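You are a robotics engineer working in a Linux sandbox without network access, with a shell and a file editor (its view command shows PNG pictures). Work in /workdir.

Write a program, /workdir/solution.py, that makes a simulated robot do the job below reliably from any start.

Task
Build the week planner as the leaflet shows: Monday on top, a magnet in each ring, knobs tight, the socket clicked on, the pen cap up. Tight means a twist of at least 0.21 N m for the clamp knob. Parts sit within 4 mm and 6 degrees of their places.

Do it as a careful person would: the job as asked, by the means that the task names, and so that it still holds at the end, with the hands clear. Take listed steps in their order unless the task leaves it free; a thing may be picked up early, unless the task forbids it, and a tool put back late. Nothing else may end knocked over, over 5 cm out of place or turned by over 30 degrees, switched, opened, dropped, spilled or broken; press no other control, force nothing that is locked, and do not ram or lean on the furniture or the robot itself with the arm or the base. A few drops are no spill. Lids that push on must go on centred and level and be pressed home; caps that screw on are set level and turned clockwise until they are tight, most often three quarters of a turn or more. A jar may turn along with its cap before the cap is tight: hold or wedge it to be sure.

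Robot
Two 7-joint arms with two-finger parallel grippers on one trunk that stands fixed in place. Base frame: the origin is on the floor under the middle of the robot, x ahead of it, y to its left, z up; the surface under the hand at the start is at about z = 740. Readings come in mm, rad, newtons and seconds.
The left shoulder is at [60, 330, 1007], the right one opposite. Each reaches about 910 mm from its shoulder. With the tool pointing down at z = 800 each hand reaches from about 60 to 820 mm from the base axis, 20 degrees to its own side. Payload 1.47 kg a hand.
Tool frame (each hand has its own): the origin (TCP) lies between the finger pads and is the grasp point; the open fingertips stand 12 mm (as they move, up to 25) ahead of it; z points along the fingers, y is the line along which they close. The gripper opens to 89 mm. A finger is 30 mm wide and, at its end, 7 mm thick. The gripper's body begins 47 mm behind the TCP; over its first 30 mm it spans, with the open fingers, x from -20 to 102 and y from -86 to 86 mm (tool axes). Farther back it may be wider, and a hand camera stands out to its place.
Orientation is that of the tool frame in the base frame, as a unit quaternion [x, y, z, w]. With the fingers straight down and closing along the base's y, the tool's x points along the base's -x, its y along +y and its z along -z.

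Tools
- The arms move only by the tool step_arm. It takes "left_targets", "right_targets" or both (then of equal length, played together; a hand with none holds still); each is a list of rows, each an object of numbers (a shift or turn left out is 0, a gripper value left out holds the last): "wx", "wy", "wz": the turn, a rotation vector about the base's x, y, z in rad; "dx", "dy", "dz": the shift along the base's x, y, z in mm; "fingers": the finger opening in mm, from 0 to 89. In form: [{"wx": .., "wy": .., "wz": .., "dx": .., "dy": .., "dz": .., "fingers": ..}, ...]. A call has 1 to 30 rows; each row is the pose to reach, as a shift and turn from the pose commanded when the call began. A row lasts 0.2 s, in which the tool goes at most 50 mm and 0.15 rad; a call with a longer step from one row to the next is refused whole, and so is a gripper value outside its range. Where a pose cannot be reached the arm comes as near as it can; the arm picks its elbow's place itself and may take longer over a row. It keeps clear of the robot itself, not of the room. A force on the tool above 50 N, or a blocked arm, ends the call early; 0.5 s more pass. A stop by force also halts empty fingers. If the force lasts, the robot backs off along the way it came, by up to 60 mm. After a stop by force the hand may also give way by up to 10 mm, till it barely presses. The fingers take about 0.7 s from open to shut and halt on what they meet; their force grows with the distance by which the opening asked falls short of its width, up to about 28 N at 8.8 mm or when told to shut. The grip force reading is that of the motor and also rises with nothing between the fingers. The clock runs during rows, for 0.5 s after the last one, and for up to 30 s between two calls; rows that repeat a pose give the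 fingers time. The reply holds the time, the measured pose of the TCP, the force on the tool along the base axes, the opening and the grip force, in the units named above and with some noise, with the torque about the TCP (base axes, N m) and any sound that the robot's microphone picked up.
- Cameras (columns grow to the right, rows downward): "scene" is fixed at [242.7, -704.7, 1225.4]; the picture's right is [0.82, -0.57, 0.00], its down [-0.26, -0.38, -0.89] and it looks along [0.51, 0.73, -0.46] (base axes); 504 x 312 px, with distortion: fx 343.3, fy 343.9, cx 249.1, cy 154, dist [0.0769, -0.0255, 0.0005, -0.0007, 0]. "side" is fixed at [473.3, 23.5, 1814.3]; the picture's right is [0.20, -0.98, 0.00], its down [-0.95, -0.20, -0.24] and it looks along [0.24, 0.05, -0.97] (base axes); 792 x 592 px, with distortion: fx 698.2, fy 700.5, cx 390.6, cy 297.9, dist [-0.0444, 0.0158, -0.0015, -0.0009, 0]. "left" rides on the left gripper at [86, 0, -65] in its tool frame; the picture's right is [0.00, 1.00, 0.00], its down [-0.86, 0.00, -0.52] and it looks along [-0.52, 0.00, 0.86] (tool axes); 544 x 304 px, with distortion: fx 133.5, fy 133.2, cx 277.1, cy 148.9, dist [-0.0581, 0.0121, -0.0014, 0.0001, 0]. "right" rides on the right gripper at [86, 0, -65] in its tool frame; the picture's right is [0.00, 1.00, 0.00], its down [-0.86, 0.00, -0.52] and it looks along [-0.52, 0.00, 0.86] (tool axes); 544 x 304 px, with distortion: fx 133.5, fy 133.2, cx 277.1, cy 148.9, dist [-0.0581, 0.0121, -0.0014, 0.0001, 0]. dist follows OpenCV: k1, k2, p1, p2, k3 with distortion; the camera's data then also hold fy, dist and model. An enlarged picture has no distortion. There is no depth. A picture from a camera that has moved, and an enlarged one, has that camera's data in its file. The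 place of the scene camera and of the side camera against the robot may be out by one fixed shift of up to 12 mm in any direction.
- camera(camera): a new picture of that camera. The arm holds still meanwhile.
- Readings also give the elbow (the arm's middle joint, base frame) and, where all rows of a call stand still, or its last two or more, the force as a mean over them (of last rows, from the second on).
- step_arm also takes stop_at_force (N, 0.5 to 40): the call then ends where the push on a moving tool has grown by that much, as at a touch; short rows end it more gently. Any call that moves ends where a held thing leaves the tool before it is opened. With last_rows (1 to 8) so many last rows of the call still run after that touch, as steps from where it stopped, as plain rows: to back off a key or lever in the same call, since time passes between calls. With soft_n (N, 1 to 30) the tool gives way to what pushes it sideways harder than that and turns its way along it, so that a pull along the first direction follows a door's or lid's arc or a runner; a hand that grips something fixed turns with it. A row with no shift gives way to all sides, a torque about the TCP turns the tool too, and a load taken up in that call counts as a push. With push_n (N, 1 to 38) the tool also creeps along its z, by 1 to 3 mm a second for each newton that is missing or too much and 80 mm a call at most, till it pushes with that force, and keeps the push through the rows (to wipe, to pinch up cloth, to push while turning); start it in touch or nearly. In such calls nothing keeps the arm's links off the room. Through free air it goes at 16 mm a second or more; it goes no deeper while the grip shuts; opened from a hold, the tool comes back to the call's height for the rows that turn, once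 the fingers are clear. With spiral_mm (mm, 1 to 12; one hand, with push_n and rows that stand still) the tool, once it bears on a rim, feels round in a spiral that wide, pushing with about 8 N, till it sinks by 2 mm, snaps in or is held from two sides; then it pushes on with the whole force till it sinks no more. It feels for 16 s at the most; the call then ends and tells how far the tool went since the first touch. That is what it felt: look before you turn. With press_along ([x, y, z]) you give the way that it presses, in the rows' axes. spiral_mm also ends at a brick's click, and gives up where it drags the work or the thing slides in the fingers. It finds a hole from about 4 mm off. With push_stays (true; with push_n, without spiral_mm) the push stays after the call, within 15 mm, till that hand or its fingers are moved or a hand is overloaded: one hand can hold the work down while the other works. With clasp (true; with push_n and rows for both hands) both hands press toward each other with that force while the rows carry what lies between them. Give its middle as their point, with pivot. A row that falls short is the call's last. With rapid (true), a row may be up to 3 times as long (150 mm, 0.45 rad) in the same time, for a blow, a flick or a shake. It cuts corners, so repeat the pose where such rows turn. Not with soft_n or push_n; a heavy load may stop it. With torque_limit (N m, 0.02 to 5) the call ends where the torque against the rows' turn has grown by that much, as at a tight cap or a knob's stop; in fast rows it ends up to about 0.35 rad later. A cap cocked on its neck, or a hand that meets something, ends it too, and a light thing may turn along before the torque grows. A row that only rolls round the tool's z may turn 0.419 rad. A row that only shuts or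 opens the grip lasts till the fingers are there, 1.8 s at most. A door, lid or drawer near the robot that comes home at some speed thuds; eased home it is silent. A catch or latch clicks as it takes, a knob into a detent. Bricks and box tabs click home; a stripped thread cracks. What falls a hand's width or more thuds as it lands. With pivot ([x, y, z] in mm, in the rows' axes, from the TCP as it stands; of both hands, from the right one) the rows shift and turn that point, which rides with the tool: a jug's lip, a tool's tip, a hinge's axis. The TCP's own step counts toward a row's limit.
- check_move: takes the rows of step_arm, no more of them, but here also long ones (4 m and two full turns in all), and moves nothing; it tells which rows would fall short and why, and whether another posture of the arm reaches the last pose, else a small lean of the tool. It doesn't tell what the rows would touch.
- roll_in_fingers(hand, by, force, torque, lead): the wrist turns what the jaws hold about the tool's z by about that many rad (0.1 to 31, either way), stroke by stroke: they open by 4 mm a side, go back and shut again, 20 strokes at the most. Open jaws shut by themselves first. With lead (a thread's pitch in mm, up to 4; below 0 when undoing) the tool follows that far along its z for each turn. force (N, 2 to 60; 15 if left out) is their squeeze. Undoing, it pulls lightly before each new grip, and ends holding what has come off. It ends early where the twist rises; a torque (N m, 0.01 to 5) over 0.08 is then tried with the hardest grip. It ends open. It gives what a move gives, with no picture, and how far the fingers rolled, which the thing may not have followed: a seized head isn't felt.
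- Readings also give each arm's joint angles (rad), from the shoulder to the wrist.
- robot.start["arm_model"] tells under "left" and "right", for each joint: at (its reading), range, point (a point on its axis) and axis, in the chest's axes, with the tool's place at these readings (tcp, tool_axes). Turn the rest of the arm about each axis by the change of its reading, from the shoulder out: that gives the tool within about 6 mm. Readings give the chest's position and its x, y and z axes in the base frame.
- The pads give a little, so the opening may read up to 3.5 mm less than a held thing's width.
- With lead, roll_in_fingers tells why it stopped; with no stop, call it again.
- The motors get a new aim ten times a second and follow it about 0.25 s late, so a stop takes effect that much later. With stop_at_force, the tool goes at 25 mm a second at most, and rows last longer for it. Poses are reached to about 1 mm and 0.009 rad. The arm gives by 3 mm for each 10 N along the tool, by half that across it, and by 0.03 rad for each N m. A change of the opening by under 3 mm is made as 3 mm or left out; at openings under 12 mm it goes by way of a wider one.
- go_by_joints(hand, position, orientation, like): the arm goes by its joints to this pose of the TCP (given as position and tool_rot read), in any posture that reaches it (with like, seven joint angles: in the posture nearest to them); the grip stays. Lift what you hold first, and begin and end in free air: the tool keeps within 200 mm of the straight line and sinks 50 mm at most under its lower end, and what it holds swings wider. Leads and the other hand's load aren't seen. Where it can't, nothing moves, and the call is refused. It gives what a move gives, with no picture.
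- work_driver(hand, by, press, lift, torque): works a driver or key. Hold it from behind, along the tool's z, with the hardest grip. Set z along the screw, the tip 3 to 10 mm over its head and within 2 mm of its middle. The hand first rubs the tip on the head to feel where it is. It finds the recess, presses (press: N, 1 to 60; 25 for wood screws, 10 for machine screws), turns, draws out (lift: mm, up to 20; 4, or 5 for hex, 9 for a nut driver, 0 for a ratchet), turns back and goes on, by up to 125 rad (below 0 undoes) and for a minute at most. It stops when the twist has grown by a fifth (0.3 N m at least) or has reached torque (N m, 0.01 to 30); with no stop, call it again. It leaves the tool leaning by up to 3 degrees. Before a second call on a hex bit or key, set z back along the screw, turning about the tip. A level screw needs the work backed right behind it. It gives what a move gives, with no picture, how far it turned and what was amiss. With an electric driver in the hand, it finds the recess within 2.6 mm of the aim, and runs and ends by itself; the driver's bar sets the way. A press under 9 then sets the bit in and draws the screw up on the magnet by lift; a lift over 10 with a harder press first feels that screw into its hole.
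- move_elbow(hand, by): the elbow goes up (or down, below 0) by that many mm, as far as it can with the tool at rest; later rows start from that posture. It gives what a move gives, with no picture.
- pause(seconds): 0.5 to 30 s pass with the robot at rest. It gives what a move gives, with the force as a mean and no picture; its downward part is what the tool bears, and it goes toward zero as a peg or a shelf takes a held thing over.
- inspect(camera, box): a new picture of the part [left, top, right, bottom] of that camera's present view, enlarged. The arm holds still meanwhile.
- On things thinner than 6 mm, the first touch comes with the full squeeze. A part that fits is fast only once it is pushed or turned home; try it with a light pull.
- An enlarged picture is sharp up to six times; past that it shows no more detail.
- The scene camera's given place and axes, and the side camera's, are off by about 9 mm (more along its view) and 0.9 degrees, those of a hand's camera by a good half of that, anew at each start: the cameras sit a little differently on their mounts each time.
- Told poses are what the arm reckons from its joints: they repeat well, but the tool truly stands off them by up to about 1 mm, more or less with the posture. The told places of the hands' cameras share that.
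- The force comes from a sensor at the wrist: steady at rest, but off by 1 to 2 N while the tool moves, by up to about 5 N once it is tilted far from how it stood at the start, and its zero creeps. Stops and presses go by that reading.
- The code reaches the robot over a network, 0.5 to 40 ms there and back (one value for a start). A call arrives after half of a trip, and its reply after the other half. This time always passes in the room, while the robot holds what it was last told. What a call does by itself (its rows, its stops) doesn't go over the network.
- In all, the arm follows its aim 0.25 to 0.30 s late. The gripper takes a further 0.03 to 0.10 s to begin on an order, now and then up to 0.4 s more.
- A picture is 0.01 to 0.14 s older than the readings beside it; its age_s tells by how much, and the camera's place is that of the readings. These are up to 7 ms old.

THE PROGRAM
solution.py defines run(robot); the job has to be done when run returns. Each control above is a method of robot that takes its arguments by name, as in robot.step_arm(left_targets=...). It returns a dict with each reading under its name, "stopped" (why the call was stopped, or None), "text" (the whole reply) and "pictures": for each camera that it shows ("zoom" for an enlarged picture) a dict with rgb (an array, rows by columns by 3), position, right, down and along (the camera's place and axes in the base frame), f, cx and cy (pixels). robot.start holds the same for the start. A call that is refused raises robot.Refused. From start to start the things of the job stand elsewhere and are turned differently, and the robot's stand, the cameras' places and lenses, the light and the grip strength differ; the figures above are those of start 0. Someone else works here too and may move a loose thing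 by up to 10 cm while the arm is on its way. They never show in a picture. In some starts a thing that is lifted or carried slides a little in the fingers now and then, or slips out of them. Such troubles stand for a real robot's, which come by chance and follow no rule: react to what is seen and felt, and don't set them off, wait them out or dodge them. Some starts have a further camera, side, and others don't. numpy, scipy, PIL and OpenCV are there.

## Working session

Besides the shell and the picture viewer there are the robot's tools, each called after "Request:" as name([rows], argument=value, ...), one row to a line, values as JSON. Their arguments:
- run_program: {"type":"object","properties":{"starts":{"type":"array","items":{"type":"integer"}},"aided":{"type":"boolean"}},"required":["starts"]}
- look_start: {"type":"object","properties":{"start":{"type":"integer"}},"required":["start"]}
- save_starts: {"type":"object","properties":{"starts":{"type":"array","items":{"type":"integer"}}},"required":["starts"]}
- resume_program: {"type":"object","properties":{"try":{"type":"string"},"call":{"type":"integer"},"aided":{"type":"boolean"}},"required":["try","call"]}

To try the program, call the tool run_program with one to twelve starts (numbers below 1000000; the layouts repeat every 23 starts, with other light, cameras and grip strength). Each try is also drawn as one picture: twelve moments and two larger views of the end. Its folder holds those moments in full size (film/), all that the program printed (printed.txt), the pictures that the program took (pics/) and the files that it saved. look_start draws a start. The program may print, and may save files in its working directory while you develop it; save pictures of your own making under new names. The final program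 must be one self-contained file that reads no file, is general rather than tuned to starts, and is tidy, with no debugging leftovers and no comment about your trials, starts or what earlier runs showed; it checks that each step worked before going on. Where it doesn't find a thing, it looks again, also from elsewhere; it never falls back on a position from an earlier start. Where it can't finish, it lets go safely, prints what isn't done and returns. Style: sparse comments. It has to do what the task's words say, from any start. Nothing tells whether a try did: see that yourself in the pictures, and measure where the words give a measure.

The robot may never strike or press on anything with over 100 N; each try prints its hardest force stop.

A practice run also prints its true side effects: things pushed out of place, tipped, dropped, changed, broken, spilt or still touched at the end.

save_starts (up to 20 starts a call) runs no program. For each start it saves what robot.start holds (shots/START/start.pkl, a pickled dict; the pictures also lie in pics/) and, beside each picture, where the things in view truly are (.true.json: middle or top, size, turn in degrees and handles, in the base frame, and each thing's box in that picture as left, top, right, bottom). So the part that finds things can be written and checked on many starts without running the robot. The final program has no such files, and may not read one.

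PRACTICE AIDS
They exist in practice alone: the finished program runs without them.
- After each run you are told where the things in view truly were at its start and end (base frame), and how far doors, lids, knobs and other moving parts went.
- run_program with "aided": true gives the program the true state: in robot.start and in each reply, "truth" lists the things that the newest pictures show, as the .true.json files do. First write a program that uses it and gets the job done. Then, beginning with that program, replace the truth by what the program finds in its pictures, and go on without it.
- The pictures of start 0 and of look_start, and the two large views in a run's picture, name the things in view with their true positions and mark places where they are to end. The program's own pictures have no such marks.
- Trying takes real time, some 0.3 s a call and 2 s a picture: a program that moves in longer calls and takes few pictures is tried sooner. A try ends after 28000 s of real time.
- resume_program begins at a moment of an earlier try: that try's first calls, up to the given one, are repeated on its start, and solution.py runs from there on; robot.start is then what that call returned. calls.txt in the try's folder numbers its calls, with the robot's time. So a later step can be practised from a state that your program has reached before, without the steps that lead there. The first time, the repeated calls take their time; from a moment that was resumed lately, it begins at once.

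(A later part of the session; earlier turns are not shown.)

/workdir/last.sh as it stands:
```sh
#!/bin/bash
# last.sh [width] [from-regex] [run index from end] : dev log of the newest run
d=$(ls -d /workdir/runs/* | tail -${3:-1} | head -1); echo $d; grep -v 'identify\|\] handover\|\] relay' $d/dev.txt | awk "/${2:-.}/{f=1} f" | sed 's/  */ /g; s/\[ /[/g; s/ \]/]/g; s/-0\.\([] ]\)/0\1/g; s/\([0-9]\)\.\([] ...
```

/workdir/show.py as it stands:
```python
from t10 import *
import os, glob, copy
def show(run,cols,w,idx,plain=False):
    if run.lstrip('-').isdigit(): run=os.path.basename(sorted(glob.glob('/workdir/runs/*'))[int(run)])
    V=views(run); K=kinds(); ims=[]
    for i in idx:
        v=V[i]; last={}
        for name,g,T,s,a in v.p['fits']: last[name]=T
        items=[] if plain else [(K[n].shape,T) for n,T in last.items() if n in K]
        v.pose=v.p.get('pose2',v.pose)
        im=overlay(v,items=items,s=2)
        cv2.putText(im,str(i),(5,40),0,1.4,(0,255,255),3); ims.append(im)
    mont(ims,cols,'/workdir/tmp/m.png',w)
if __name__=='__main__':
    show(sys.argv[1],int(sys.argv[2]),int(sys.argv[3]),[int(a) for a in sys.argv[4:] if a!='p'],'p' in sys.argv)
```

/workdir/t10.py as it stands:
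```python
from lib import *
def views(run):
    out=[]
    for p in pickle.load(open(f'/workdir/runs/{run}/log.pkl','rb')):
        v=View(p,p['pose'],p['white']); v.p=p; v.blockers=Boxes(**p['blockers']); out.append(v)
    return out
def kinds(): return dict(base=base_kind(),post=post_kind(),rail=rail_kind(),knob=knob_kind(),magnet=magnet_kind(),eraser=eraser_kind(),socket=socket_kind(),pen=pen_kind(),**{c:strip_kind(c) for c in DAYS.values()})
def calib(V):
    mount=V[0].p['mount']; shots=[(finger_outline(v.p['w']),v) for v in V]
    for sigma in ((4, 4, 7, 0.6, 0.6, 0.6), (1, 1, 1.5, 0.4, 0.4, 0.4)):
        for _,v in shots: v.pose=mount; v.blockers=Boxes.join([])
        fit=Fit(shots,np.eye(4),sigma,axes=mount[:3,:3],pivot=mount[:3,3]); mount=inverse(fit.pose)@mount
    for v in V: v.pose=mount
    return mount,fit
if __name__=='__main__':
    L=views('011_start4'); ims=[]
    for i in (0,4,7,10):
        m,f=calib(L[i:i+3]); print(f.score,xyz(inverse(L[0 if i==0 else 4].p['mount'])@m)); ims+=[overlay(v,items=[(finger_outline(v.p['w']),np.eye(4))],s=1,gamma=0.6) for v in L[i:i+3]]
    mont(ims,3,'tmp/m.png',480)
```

Request:
run_program(starts=[9], aided=true)

```text
start 9: the program ran to its end; ended at 740 s after 637 calls; force stops 0; side effects: none; picture: runs/027_start9/film.png
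truly, at the start (base frame, mm): planner base middle [791.0, 38.0, 760.0], turned -88.0 degrees; grooved post middle [670.0, -137.0, 751.0], turned -85.0 degrees; grooved post middle [682.0, -205.0, 751.0], turned -98.0 degrees; head rail middle [751.0, -281.0, 750.0], turned 1.0 degrees; day strip middle [716.0, 355.0, 759.0], turned -90.0 degrees; pin magnet middle [682.0, 169.0, 751.0], turned -111.0 degrees; day strip middle [544.0, 331.0, 755.0], turned -88.0 degrees; pin magnet middle [674.0, 1.0, 751.0], turned -64.0 degrees; day strip middle [773.0, 369.0, 755.0], turned -91.0 degrees; pin magnet middle [519.0, 61.0, 751.0], turned -61.0 degrees; day strip middle [623.0, 358.0, 759.0], turned -92.0 degrees; pin magnet middle [554.0, 13.0, 751.0], turned -117.0 degrees; day strip middle [680.0, 355.0, 759.0], turned -90.0 degrees; pin magnet middle [663.0, 63.0, 751.0], turned -57.0 degrees; planner pen middle [825.0, 320.0, 751.0], turned -180.0 degrees; mini eraser middle [829.0, -356.0, 753.0], turned 10.0 degrees
truly, at the end (base frame, mm): planner base middle [785.0, 24.0, 760.0], turned -93.0 degrees; grooved post middle [799.0, -92.0, 856.0], turned 87.0 degrees; grooved post middle [812.0, 138.0, 856.0], turned -93.0 degrees; head rail middle [806.0, 24.0, 944.0], turned 87.0 degrees; day strip middle [716.0, 355.0, 759.0], turned -90.0 degrees; pin magnet middle [682.0, 169.0, 751.0], turned -111.0 degrees; day strip middle [544.0, 331.0, 755.0], turned -88.0 degrees; pin magnet middle [523.0, -220.0, 752.0], turned -102.0 degrees; day strip middle [773.0, 369.0, 755.0], turned -91.0 degrees; pin magnet middle [623.0, -340.0, 752.0], turned -61.0 degrees; day strip middle [623.0, 358.0, 759.0], turned -92.0 degrees; pin magnet middle [523.0,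 -160.0, 752.0], turned -131.0 degrees; day strip middle [680.0, 355.0, 759.0], turned -90.0 degrees; pin magnet middle [543.0, -380.0, 752.0], turned -162.0 degrees; planner pen middle [748.0, -82.0, 836.0], turned -63.0 degrees; mini eraser middle [829.0, -356.0, 753.0], turned 10.0 degrees
```

```bash
cd /workdir; ./last.sh 170 'TAKE base' | awk '/CHECKPOINT base/{exit} 1'; ./last.sh 150 | grep 'TROUBLE\|~\|CHECKP' | awk '/CHECKPOINT rail/{exit} 1'; ./last.sh 340 'CHECKPOINT rail' | grep -v ' see \| site \| held \|TAKE post' | sed 's/base true.*//' | head -50
```

```text
/workdir/runs/027_start9
[128] TAKE base left c5.3 h[-34 20 44] o58 [804 74 783] z[0.34 -0.25 -0.91] x[0.1 1 -0.2] -> [620 70 784] z[0 -0.26 -0.97] x[0 1 -0.3]
[134] see base [41] q 0.46 n 258 mm 0.30 d [0.69 -1.95 1.15] [0.11 0.01 0.05]
[137] TROUBLE something is in the way of the base
[151] found 42 47 0.3 
[151] TAKE base left c5.1 h[-34 20 44] o58 [805 72 784] z[0.34 -0.24 -0.91] x[-0.1 -1 0.2] -> [620 70 784] z[0 -0.26 -0.97] x[0 -1 0.3]
[158] see base [48] q 0.57 n 502 mm 0.30 d [0.47 0.49 0.34] [-0.15 -0.01 -0.06]
[161] TROUBLE something is in the way of the base
[175] found 49 54 0.3 
[175] TAKE base left c5.1 h[-34 20 44] o58 [805 72 784] z[0.34 -0.25 -0.91] x[-0.1 -1 0.2] -> [620 70 784] z[0 -0.26 -0.97] x[0 -1 0.3]
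[182] see base [55] q 0.57 n 503 mm 0.30 d [-0.22 0.14 0.06] [-0.08 0.02 0.03]
[185] TROUBLE something is in the way of the base
[199] found 56 61 0.3 
[199] TAKE base left c5.1 h[-34 20 44] o58 [805 72 784] z[0.34 -0.25 -0.91] x[-0.1 -1 0.2] -> [620 70 784] z[0 -0.26 -0.97] x[0 -1 0.3]
[206] see base [62] q 0.57 n 502 mm 0.30 d [0.16 -0.08 0.09] [-0.04 0.02 0.02]
[209] TROUBLE something is in the way of the base
[223] found 63 68 0.3 
[223] TAKE base left c5.1 h[-34 20 44] o58 [805 72 784] z[0.34 -0.25 -0.91] x[-0.1 -1 0.2] -> [620 70 784] z[0 -0.26 -0.97] x[0 -1 0.3]
[230] see base [69] q 0.58 n 503 mm 0.30 d [0.11 0.06 -0.03] [0 -0.01 0.04]
[233] TROUBLE something is in the way of the base
[233] CRASH al], 35 * Z))) | File "solution.py", line 1506, in bring | self.take(part, leg) | File "solution.py", line 1799, in take | say('TAKE', part.name, leg_words([l
[247] found 70 75 0.3 
[247] TAKE post right c3.5 h[0 -17 85] o42 [645 -139 767] z[0 0 -1] x[1 0.1 0] -> [600 -23 890] z[0.1 0.98 -0.2] x[-0.4 0.2 0.9]
[250] see post [76] q 0.78 n 200 mm 0.00 d [0.8 0.07 0.64] [-0.02 0.08 -0.06]
[254] see post [77] q 0.87 n 148 mm 0.00 d [-0.2 0.13 0.25] [-0.02 0.21 -0.01]
[256] see post [78] q 0.87 n 147 mm 0.30 d [0 -0.03 -0.11] [-0.02 0.06 0]
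[256] see post [78] q 0.87 n 148 mm 0.30 d [-0.04 -0.01 -0.34] [-0.02 0.15 0.02]
[256] held 22.0 true[-0.9 -0.1 -0.1] y-85 t90
[262] see post [79] q 0.77 n 147 mm 0.30 d [0 0.1 0.1] [-0.04 0.01 -0.01]
[262] see post [79] q 0.78 n 148 mm 0.30 d [0 0.59 0] [-0.28 -0.05 -0.11]
[262] TAKE post left c4.2 h[0 17 140] o42 [580 23 930] z[0.02 -1 -0.04] x[0.4 0 -0.9] -> [800 -77 887] z[0.96 0.04 -0.26] x[-0.3 0 -1]
[266] see post [80] q 0.59 n 200 mm 0.30 d [0.1 -0.48 0.13] [0 -0.23 0.05]
[270] see post [81] q 0.63 n 163 mm 0.30 d [0.16 -0.19 -0.73] [0.03 0.12 -0.02]
[277] see post [82] q 0.64 n 163 mm 0.30 d [-0.06 -0.04 0.03] [-0.04 -0.03 -0.03]
[277] see post [82] q 0.63 n 166 mm 0.30 d [-0.16 -0.34 0.22] [-0.16 -0.02 -0.1]
[277] held 22.0 true[-0.1 -0.4 -1] y0 t29
[283] see post [83] q 0.72 n 163 mm 0.30 d [-0.1 -0.03 0.17] [0.06 -0.06 -0.02]
[283] see post [83] q 0.71 n 162 mm 0.30 d [0.12 -0.03 0.58] [0.05 0 -0.03]
[288] site 84 q 0.71 n 125 d [-1.1 0.51 -1.01] [0.08 0.05 -0.01] eye [778 -290 996]
[288] see post [84] q 0.76 n 227 mm 0.30 d [1.13 -0.3 -0.55] [-0.23 0.54 0]
[288] lined True true[-0.7 1 -1.1] y92 t0 base true[-0.9 0.5 -1.2] y-88 t0
[312] lower end [-0.2 -0.6 -0.1 -0.1 0.1 0.1] F [-0.9 0.6 5.7 0 0.1 0] steps 24 maxlat 1.1 maxT 0.15 Fz -0:3 -0:5 -0:6
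[315] site 85 q 0.71 n 262 d [-1.5 0.65 -1.45] [0.02 0.05 0.11] eye [778 -290 997]
[315] see post [85] q 0.65 n 231 mm 0.30 d [0.34 0.43 -0.51] [0.16 0.01 0.39]
[315] CONFIRM post true[-0.5 0.3 -1.8] y92 t0 base true[-0.9 0.5 -1.2] y-88 t0
[315] TAKE post right c7.0 h[0 -22 135] o42 [706 -209 774] z[0 0 -1] x[-1 0.1 0] -> [785 153 882] z[1 0.04 0] x[0 0 -1]
[323] see post [86] q 0.89 n 189 mm 0.05 d [0.95 -0.04 -0.14] [-0.01 -0.06 -0.04]
[327] see post [87] q 0.84 n 142 mm 0.22 d [-0.82 0.06 -0.51] [-0.06 -0.3 -0.17]
[329] see post [88] q 0.83 n 149 mm 0.30 d [-0.03 -0.1 -0.22] [-0.05 -0.14 0.01]
[329] see post [88] q 0.83 n 149 mm 0.30 d [-0.93 0.02 -0.47] [-0.12 -0.68 0.07]
[329] held 22.0 true[-0.7 -0.6 -0.5] y-98 t90
[335] see post [89] q 0.82 n 141 mm 0.30 d [0.02 0 -0.06] [-0.02 0.07 -0.01]
[335] see post [89] q 0.83 n 142 mm 0.30 d [-0.04 0 0.37] [0.01 0.32 -0.01]
[339] site 90 q 0.69 n 160 d [0.48 -1.56 -0.29] [0.01 -0.05 -0.08] eye [653 422 952]
[339] see post [90] q 0.65 n 216 mm 0.30 d [0.99 0.05 1.23] [0.05 -0.08 -0.01]
[339] lined True true[-0.3 -0.8 -2.1] y-88 t0 base true[-0.9 0.5 -1.2] y-88 t0
[364] lower end [-1.3 -0.4 1.3 0.1 0.1 0] F [-1.9 -0.6 5.5 0 0.1 0] steps 25 maxlat 1.9 maxT 0.17 Fz 34:2 34:4 34:3 1:2 1:5 1:5
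[367] site 91 q 0.69 n 219 d [-0.09 -1.99 -0.68] [0.03 -0.07 -0.08] eye [653 422 952]
[367] see post [91] q 0.58 n 215 mm 0.30 d [0.07 0.05 1.22] [0.2 -0.12 0.35]
[367] CONFIRM post true[-1.3 0.5 -1.2] y-88 t0 base true[-0.9 0.5 -1.2] y-88 t0
[367] TAKE head rail right c3.7 h[60 0 28] o42 [690 -282 768] z[0 0 -1] x[1 0 0] -> [554 -25 893] z[0.14 0.68 -0.72] x[0.9 0.3 0.4]
[373] see rail [92] q 0.66 n 153 mm 0.00 d [0.44 -0.33 0.09] [0 0.03 -0.25]
[377] see rail [93] q 0.57 n 114 mm 0.00 d [0.51 0.26 0.02] [0.01 -0.21 0.2]
[379] see rail [94] q 0.71 n 114 mm 0.00 d [-0.02 0 -0.04] [0 0.02 -0.02]
[379] see rail [94] q 0.70 n 114 mm 0.00 d [-0.26 0.01 -0.2] [0 0.03 -0.01]
[379] held 22.0 true[0.5 -0.5 -0.9] y1 t0
[384] see rail [95] q 0.76 n 114 mm 0.00 d [-0.04 -0.16 -0.01] [0 0.05 -0.05]
[384] see rail [95] q 0.75 n 112 mm 0.00 d [-0.49 -0.31 -0.24] [0.06 -0.02 -0.11]
[384] TAKE head rail left c5.1 h[-30 -17 10] o40 [626 25 927] z[0.49 -0.68 -0.54] x[0.9 0.3 0.4] -> [793 68 944] z[1 0.04 0] x[0 1 0]
[390] see rail [96] q 0.76 n 141 mm 0.00 d [0.9 -0.34 -0.46] [0.02 -0.3 0.13]
[394] see rail [97] q 0.70 n 110 mm 0.00 d [0.17 0.07 0.1] [-0.09 0.03 0.17]
[400] see rail [98] q 0.73 n 120 mm 0.00 d [0.04 0.01 -0.11] [0.02 -0.15 0.07]
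[400] see rail [98] q 0.71 n 120 mm 0.00 d [0.26 -0.24 -0.4] [-0.01 -0.5 0.38]
[400] held 20.0 true[-0.2 0.6 -0.1] y18 t44
[405] see rail [99] q 0.64 n 119 mm 0.00 d [0.11 -0.01 0] [-0.17 0 0.32]
[405] see rail [99] q 0.66 n 119 mm 0.00 d [1.03 -0.01 -0.12] [-0.05 0.01 1.54]
[409] site 100 q 0.34 n 185 d [-0.13 -4.05 -1.05] [-0.08 -0.01 0.03] eye [726 -112 1147]
[409] TROUBLE the base is not where it was
[419] see rail [101] q 0.76 n 119 mm 0.00 d [0.1 -0.06 0.02] [-0.01 0.31 -0.02]
[419] see rail [101] q 0.80 n 117 mm 0.00 d [0.3 -0.12 0.25] [-0.01 1.34 -0.11]
[424] see rail [102] q 0.81 n 150 mm 0.00 d [0.43 0 0.68] [0 -0.01 0.04]
[437] found 103 108 1.1 base [786 27 760]
[437] TAKE head rail left c5.1 h[0 17 10] o40 [642 520 768] z[0 0 -1] x[1 0 0] -> [789 26 942] z[1 -0.05 0] x[-0.1 -1 0]
[446] see rail [109] q 0.76 n 155 mm 0.00 d [0.1 1.07 0.29] [0 -0.06 0.01]
[450] see rail [110] q 0.62 n 118 mm 0.00 d [0.07 0.25 0.34] [0.02 -0.22 -0.11]
[452] see rail [111] q 0.69 n 125 mm 0.00 d [-0.07 0.05 0.35] [0.01 -0.04 0.02]
[452] see rail [111] q 0.68 n 123 mm 0.00 d [-0.74 0 1.38] [0 -0.38 0]
[452] see rail [111] q 0.66 n 124 mm 0.00 d [-0.36 0.03 -0.41] [0 -0.18 -0.01]
[452] held 20.0 true[-0.3 0.1 0] y-180 t90
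[458] see rail [112] q 0.74 n 125 mm 0.00 d [-0.07 -0.04 0.1] [-0.02 -0.01 -0.19]
[458] see rail [112] q 0.73 n 125 mm 0.00 d [-0.1 0 0.1] [0 -0.01 -0.43]
[458] see rail [112] q 0.86 n 119 mm 0.00 d [0.34 -0.07 0.03] [0.01 0 -0.09]
[462] site 113 q 0.77 n 203 d [0.28 -0.25 0.51] [0 0.08 0.1] eye [767 -197 1197]
[462] see rail [113] q 0.70 n 242 mm 0.30 d [-2.07 0.42 -0.4] [-0.3 0.18 0.07]
[462] lined True true[0.6 1.1 -0.7] y87 t0 base true[1 -0.6 0.8] y-93 t0
[483] lower end [-0.2 -0.5 2.8 -0.1 0.2 -0.1] F [-0.7 0.6 5.1 -0.2 0 0] steps 21 maxlat 0.7 maxT 0.27 Fz 3:2 3:3 3:4 3:5
[486] site 114 q 0.73 n 240 d [0.49 -0.56 -0.24] [0.17 0.07 0.11] eye [767 -198 1197]
[486] see rail [114] q 0.65 n 260 mm 0.00 d [0.41 1.39 1.02] [-0.12 0.92 -0.07]
[486] CONFIRM head rail true[1.1 0.5 1.8] y87 t0 base true[1 -0.6 0.8] y-93 t0
[486] CHECKPOINT rail 486 t 561.2 real 435
[486] TROUBLE there is no way to bring the knob to its place
[486] CRASH File "solution.py", line 1897, in knob_test | berth = job.insert(knob, goal, 14, suits=lambda hold: hold.tool[2, 2] < -0.999, slack=20) | File "solution.py", 
[504] found 115 120 0.3 
[504] TAKE socket right c3.3 h[-7 0 46] o46 [716 -328 786] z[0.48 -0.13 -0.87] x[-0.8 0.2 -0.5] -> [738 -85 802] z[0.49 0.1 -0.87] x[-0.8 -0.2 -0.5]
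[508] see socket [121] q 0.59 n 136 mm 0.30 d [1.71 -0.12 -0.11] [0.01 -0.04 -0.24]
[512] see socket [122] q 0.40 n 109 mm 0.30 d [-0.81 0.27 0.65] [0.1 0.33 0]
[514] see socket [123] q 0.45 n 109 mm 0.30 d [-0.15 0.04 0.06] [0 0.03 0]
[514] see socket [123] q 0.46 n 110 mm 0.30 d [-0.61 0.15 0.21] [-0.1 -0.29 0]
[514] held 26.0 
[518] see socket [124] q 0.47 n 109 mm 0.30 d [-0.14 -0.06 0.03] [-0.06 0.1 0]
[518] see socket [124] q 0.46 n 109 mm 0.30 d [0 -0.03 -0.03] [-0.11 0.33 0]
[521] site 125 q 0.74 n 488 d [2.6 -1.31 1.16] [0.04 -0.23 0.22] eye [641 98 901]
[521] see socket [125] q 0.85 n 40 mm 0.30 d [-0.98 -0.24 -0.6] [-0.02 0.04 0]
[521] lined True base true[1 -0.6 0.8] y-93 t0
[538] lower end [-0.4 -0.2 6.3 0.2 0.1 -0.1] F [0.2 0 4.1 0 0 0] steps 17 maxlat 2.6 maxT 0.10 Fz 8:1 7:2 7:3 6:5 6:3 6:4 6:2 6:4
[539] ~ step_arm the right tool went since the first touch: [0.9, 0.4, -3.2]
[539] press [0.5 -0.4 2.9 -0.4 0.5 0.7] [-0.3 3.3 2.1 0.2 -0.1 -0.1]
[540] ~ step_arm the right tool went since the first touch: [0.3, 1.6, -2.2] | stopped in row 10 (right hand): it sank and bears again, or is held from two sides; the com
[540] press [-0.5 -1.9 0.7 -4.5 2.5 3.3] [-2.1 0.1 0 0.1 -0.1 0]
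[543] site 126 q 0.77 n 399 d [0.75 -2.52 1.22] [0.07 -0.3 -0.02] eye [641 98 901]
[543] see socket [126] q 0.25 n 122 mm 0.30 d [1.3 0 0.61] [-0.18 0.04 -0.01]
[543] CONFIRM socket base true[-1 -2.6 0.8] y-93 t0
[543] TAKE pen left c5.7 h[23 0 67] o24 [821 320 771] z[0.26 0 -0.97] x[0 -1 0] -> [729 -66 832] z[0.67 -0.74 0] x[0 0 1]
[552] see pen [127] q 0.41 n 199 mm 0.00 d [-1.17 1.78 0.97] [0.07 0 0.1]
[556] see pen [128] q 0.36 n 168 mm 0.00 d [0.09 0.64 0.51] [0.05 -0.04 0.16]
[558] see pen [129] q 0.44 n 169 mm 0.00 d [-0.02 0.03 0.02] [0.02 0 -0.03]
[558] see pen [129] q 0.45 n 169 mm 0.00 d [-0.07 -0.08 0.13] [-0.03 0.01 -0.03]
[558] held 15.5 true[-1.3 -0.9 0.7] y1 t90
[563] see pen [130] q 0.44 n 170 mm 0.00 d [-0.17 0.14 -0.03] [0.1 0.09 -0.01]
[563] see pen [130] q 0.45 n 169 mm 0.01 d [-1.02 0.98 2.5] [0.23 0.26 -0.03]
[567] site 131 q 0.75 n 296 d [-1.19 -2.01 1.59] [-0.05 0.09 -0.05] eye [650 -250 961]
[567] see pen [131] q 0.55 n 151 mm 0.00 d [-1.79 2.46 -0.37] [0.15 0.08 0.04]
[567] lined True true[0.6 -0.2 1.2] y-62 t0 base true[-1 -2.6 0.8] y-93 t0
[586] lower end [3.2 0.6 40.5 0 0 0.2] F [-1 0.5 3.6 -0.1 0 0] steps 19 maxlat 1.0 maxT 0.11 Fz 41:2 41:4 40:1 40:2 40:4 40:1 40:2 40:4 40:1 40:3 40:4 40:2 40:4
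[588] site 132 q 0.75 n 303 d [-1.17 -1.95 1.61] [-0.05 0.09 -0.05] eye [650 -250 961]
[588] see pen [132] q 0.57 n 152 mm 0.00 d [0.27 0.35 -0.2] [0.19 0.03 0.05]
[588] lined True true[-0.1 -0.3 1.7] y-62 t0 base true[-1 -2.6 0.8] y-93 t0
[611] lower end [3 0.1 39.8 -0.1 0.1 0.2] F [-1.2 1.2 4.5 -0.1 0 -0.1] steps 23 maxlat 1.3 maxT 0.12 Fz 41:2 40:3 40:4 40:2 40:3 40:5 40:1 40:2 40:4 40:2 40:3 40:4 40:1 4
[613] site 133 q 0.77 n 304 d [-0.97 -1.89 1.55] [-0.09 0.1 -0.04] eye [650 -250 961]
[613] see pen [133] q 0.58 n 154 mm 0.00 d [0.05 0.5 0.2] [-0.01 -0.1 0.05]
[613] lined True true[-0.3 -1.2 1.3] y-62 t0 base true[-1 -2.6 0.8] y-93 t0
[634] lower end [0.1 1.1 3.4 0.1 0.1 0.1] F [-3.1 0.4 6.6 -0.1 0.1 0] steps 21 maxlat 3.1 maxT 0.19 Fz 14:3 5:3 4:2 3:3 3:4 3:5 3:7
[637] site 134 q 0.78 n 330 d [-0.91 -1.94 1.2] [-0.08 0.13 -0.04] eye [650 -250 961]
[637] see pen [134] q 0.40 n 144 mm 1.00 d [2.52 -0.47 -0.47] [0 0.25 0]
[637] CONFIRM pen true[3.1 1.4 3.9] y-63 t4 base true[-1 -2.6 0.8] y-93 t0
[59] TROUBLE the magnet is not between the fingers
[137] TROUBLE something is in the way of the base
[161] TROUBLE something is in the way of the base
[185] TROUBLE something is in the way of the base
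[209] TROUBLE something is in the way of the base
[233] TROUBLE something is in the way of the base
[409] TROUBLE the base is not where it was
/workdir/runs/027_start9
[486] CHECKPOINT rail 486 t 561.2 real 435
[486] TROUBLE there is no way to bring the knob to its place
[486] CRASH File "solution.py", line 1897, in knob_test | berth = job.insert(knob, goal, 14, suits=lambda hold: hold.tool[2, 2] < -0.999, slack=20) | File "solution.py", line 1554, in insert | berth = self.bring(part, spot) | File "solution.py", line 1519, in bring | raise Trouble(f'there is no way to bring the {part.name} to its place') 
[504] found 115 120 0.3 
[504] TAKE socket right c3.3 h[-7 0 46] o46 [716 -328 786] z[0.48 -0.13 -0.87] x[-0.8 0.2 -0.5] -> [738 -85 802] z[0.49 0.1 -0.87] x[-0.8 -0.2 -0.5]
[521] lined True 
[538] lower end [-0.4 -0.2 6.3 0.2 0.1 -0.1] F [0.2 0 4.1 0 0 0] steps 17 maxlat 2.6 maxT 0.10 Fz 8:1 7:2 7:3 6:5 6:3 6:4 6:2 6:4
[539] ~ step_arm the right tool went since the first touch: [0.9, 0.4, -3.2]
[539] press [0.5 -0.4 2.9 -0.4 0.5 0.7] [-0.3 3.3 2.1 0.2 -0.1 -0.1]
[540] press [-0.5 -1.9 0.7 -4.5 2.5 3.3] [-2.1 0.1 0 0.1 -0.1 0]
[543] CONFIRM socket 
[543] TAKE pen left c5.7 h[23 0 67] o24 [821 320 771] z[0.26 0 -0.97] x[0 -1 0] -> [729 -66 832] z[0.67 -0.74 0] x[0 0 1]
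[567] lined True true[0.6 -0.2 1.2] y-62 t0 
[586] lower end [3.2 0.6 40.5 0 0 0.2] F [-1 0.5 3.6 -0.1 0 0] steps 19 maxlat 1.0 maxT 0.11 Fz 41:2 41:4 40:1 40:2 40:4 40:1 40:2 40:4 40:1 40:3 40:4 40:2 40:4
[588] lined True true[-0.1 -0.3 1.7] y-62 t0 
[611] lower end [3 0.1 39.8 -0.1 0.1 0.2] F [-1.2 1.2 4.5 -0.1 0 -0.1] steps 23 maxlat 1.3 maxT 0.12 Fz 41:2 40:3 40:4 40:2 40:3 40:5 40:1 40:2 40:4 40:2 40:3 40:4 40:1 40:2 40:3 40:4
[613] lined True true[-0.3 -1.2 1.3] y-62 t0 
[634] lower end [0.1 1.1 3.4 0.1 0.1 0.1] F [-3.1 0.4 6.6 -0.1 0.1 0] steps 21 maxlat 3.1 maxT 0.19 Fz 14:3 5:3 4:2 3:3 3:4 3:5 3:7
[637] CONFIRM pen true[3.1 1.4 3.9] y-63 t4 
```

```bash
cd /workdir
python3 show.py 027_start9 3 480 95 96 98 99 100 126 p; ls runs/027_start9/film; sed -n '384,410p' runs/027_start9/calls.txt | awk '{printf "%s:%s:%s ", $1,$2,substr($4,1,4)}'
```

```text
00_0s.png
01_41s.png
02_63s.png
03_97s.png
04_139s.png
05_173s.png
06_244s.png
07_304s.png
08_416s.png
09_575s.png
10_642s.png
11_740s.png
384:435.8:insp 385:437.9:go_b 386:440.2:go_b 387:442.4:go_b 388:443.4:go_b 389:444.6:step 390:444.6:insp 391:446.5:step 392:448.7:step 393:449.8:step 394:449.8:insp 395:451.0:step 396:452.3:step 397:453.9:go_b 398:455.5:go_b 399:456.3:step 400:456.3:insp 401:460.1:go_b 402:464.3:go_b 403:465.5:go_b 404:466.2:step 405:466.2:insp 406:468.2:go_b 407:470.4:go_b 408:471.6:step 409:471.7:insp 410:473.4:go_b 
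```

View /workdir/tmp/m.png

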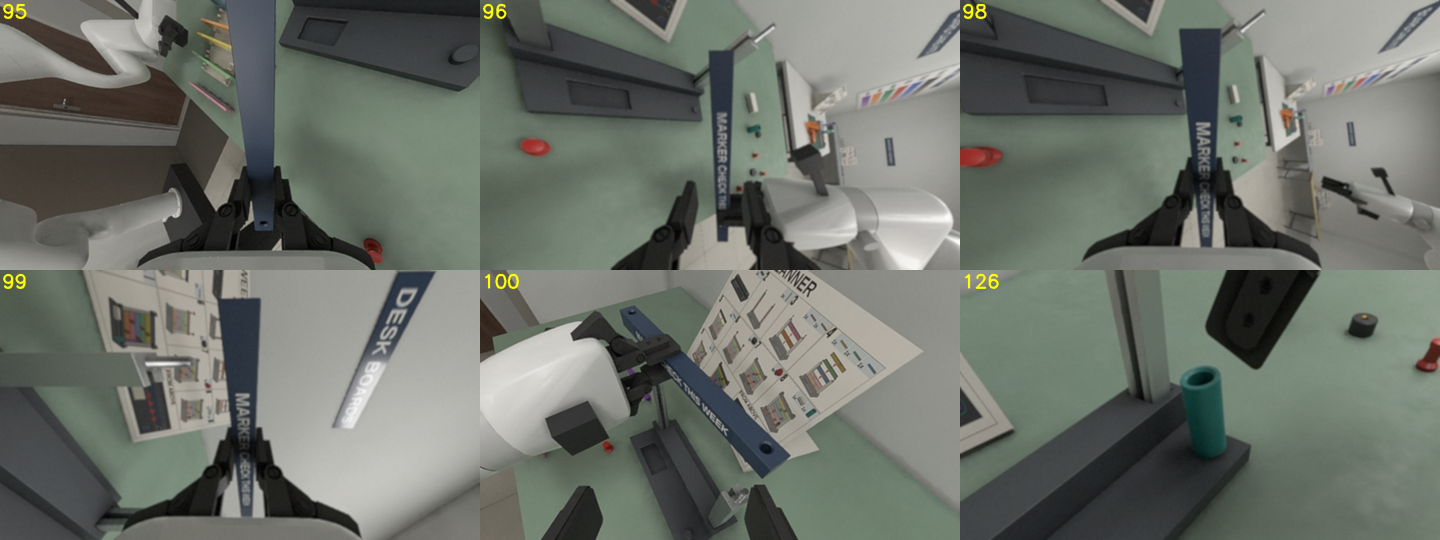

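```bash
cd /workdir && wc -l src/* probes/p17.py probes/log.py
```

```text
   193 src/a_geometry.py
   149 src/b_arm.py
   193 src/c_vision.py
   189 src/d_kit.py
   260 src/e_motion.py
   115 src/f_survey.py
   144 src/g_plan.py
   401 src/h_handling.py
    92 src/i_job.py
    28 probes/p17.py
   149 probes/log.py
  1913 total
```

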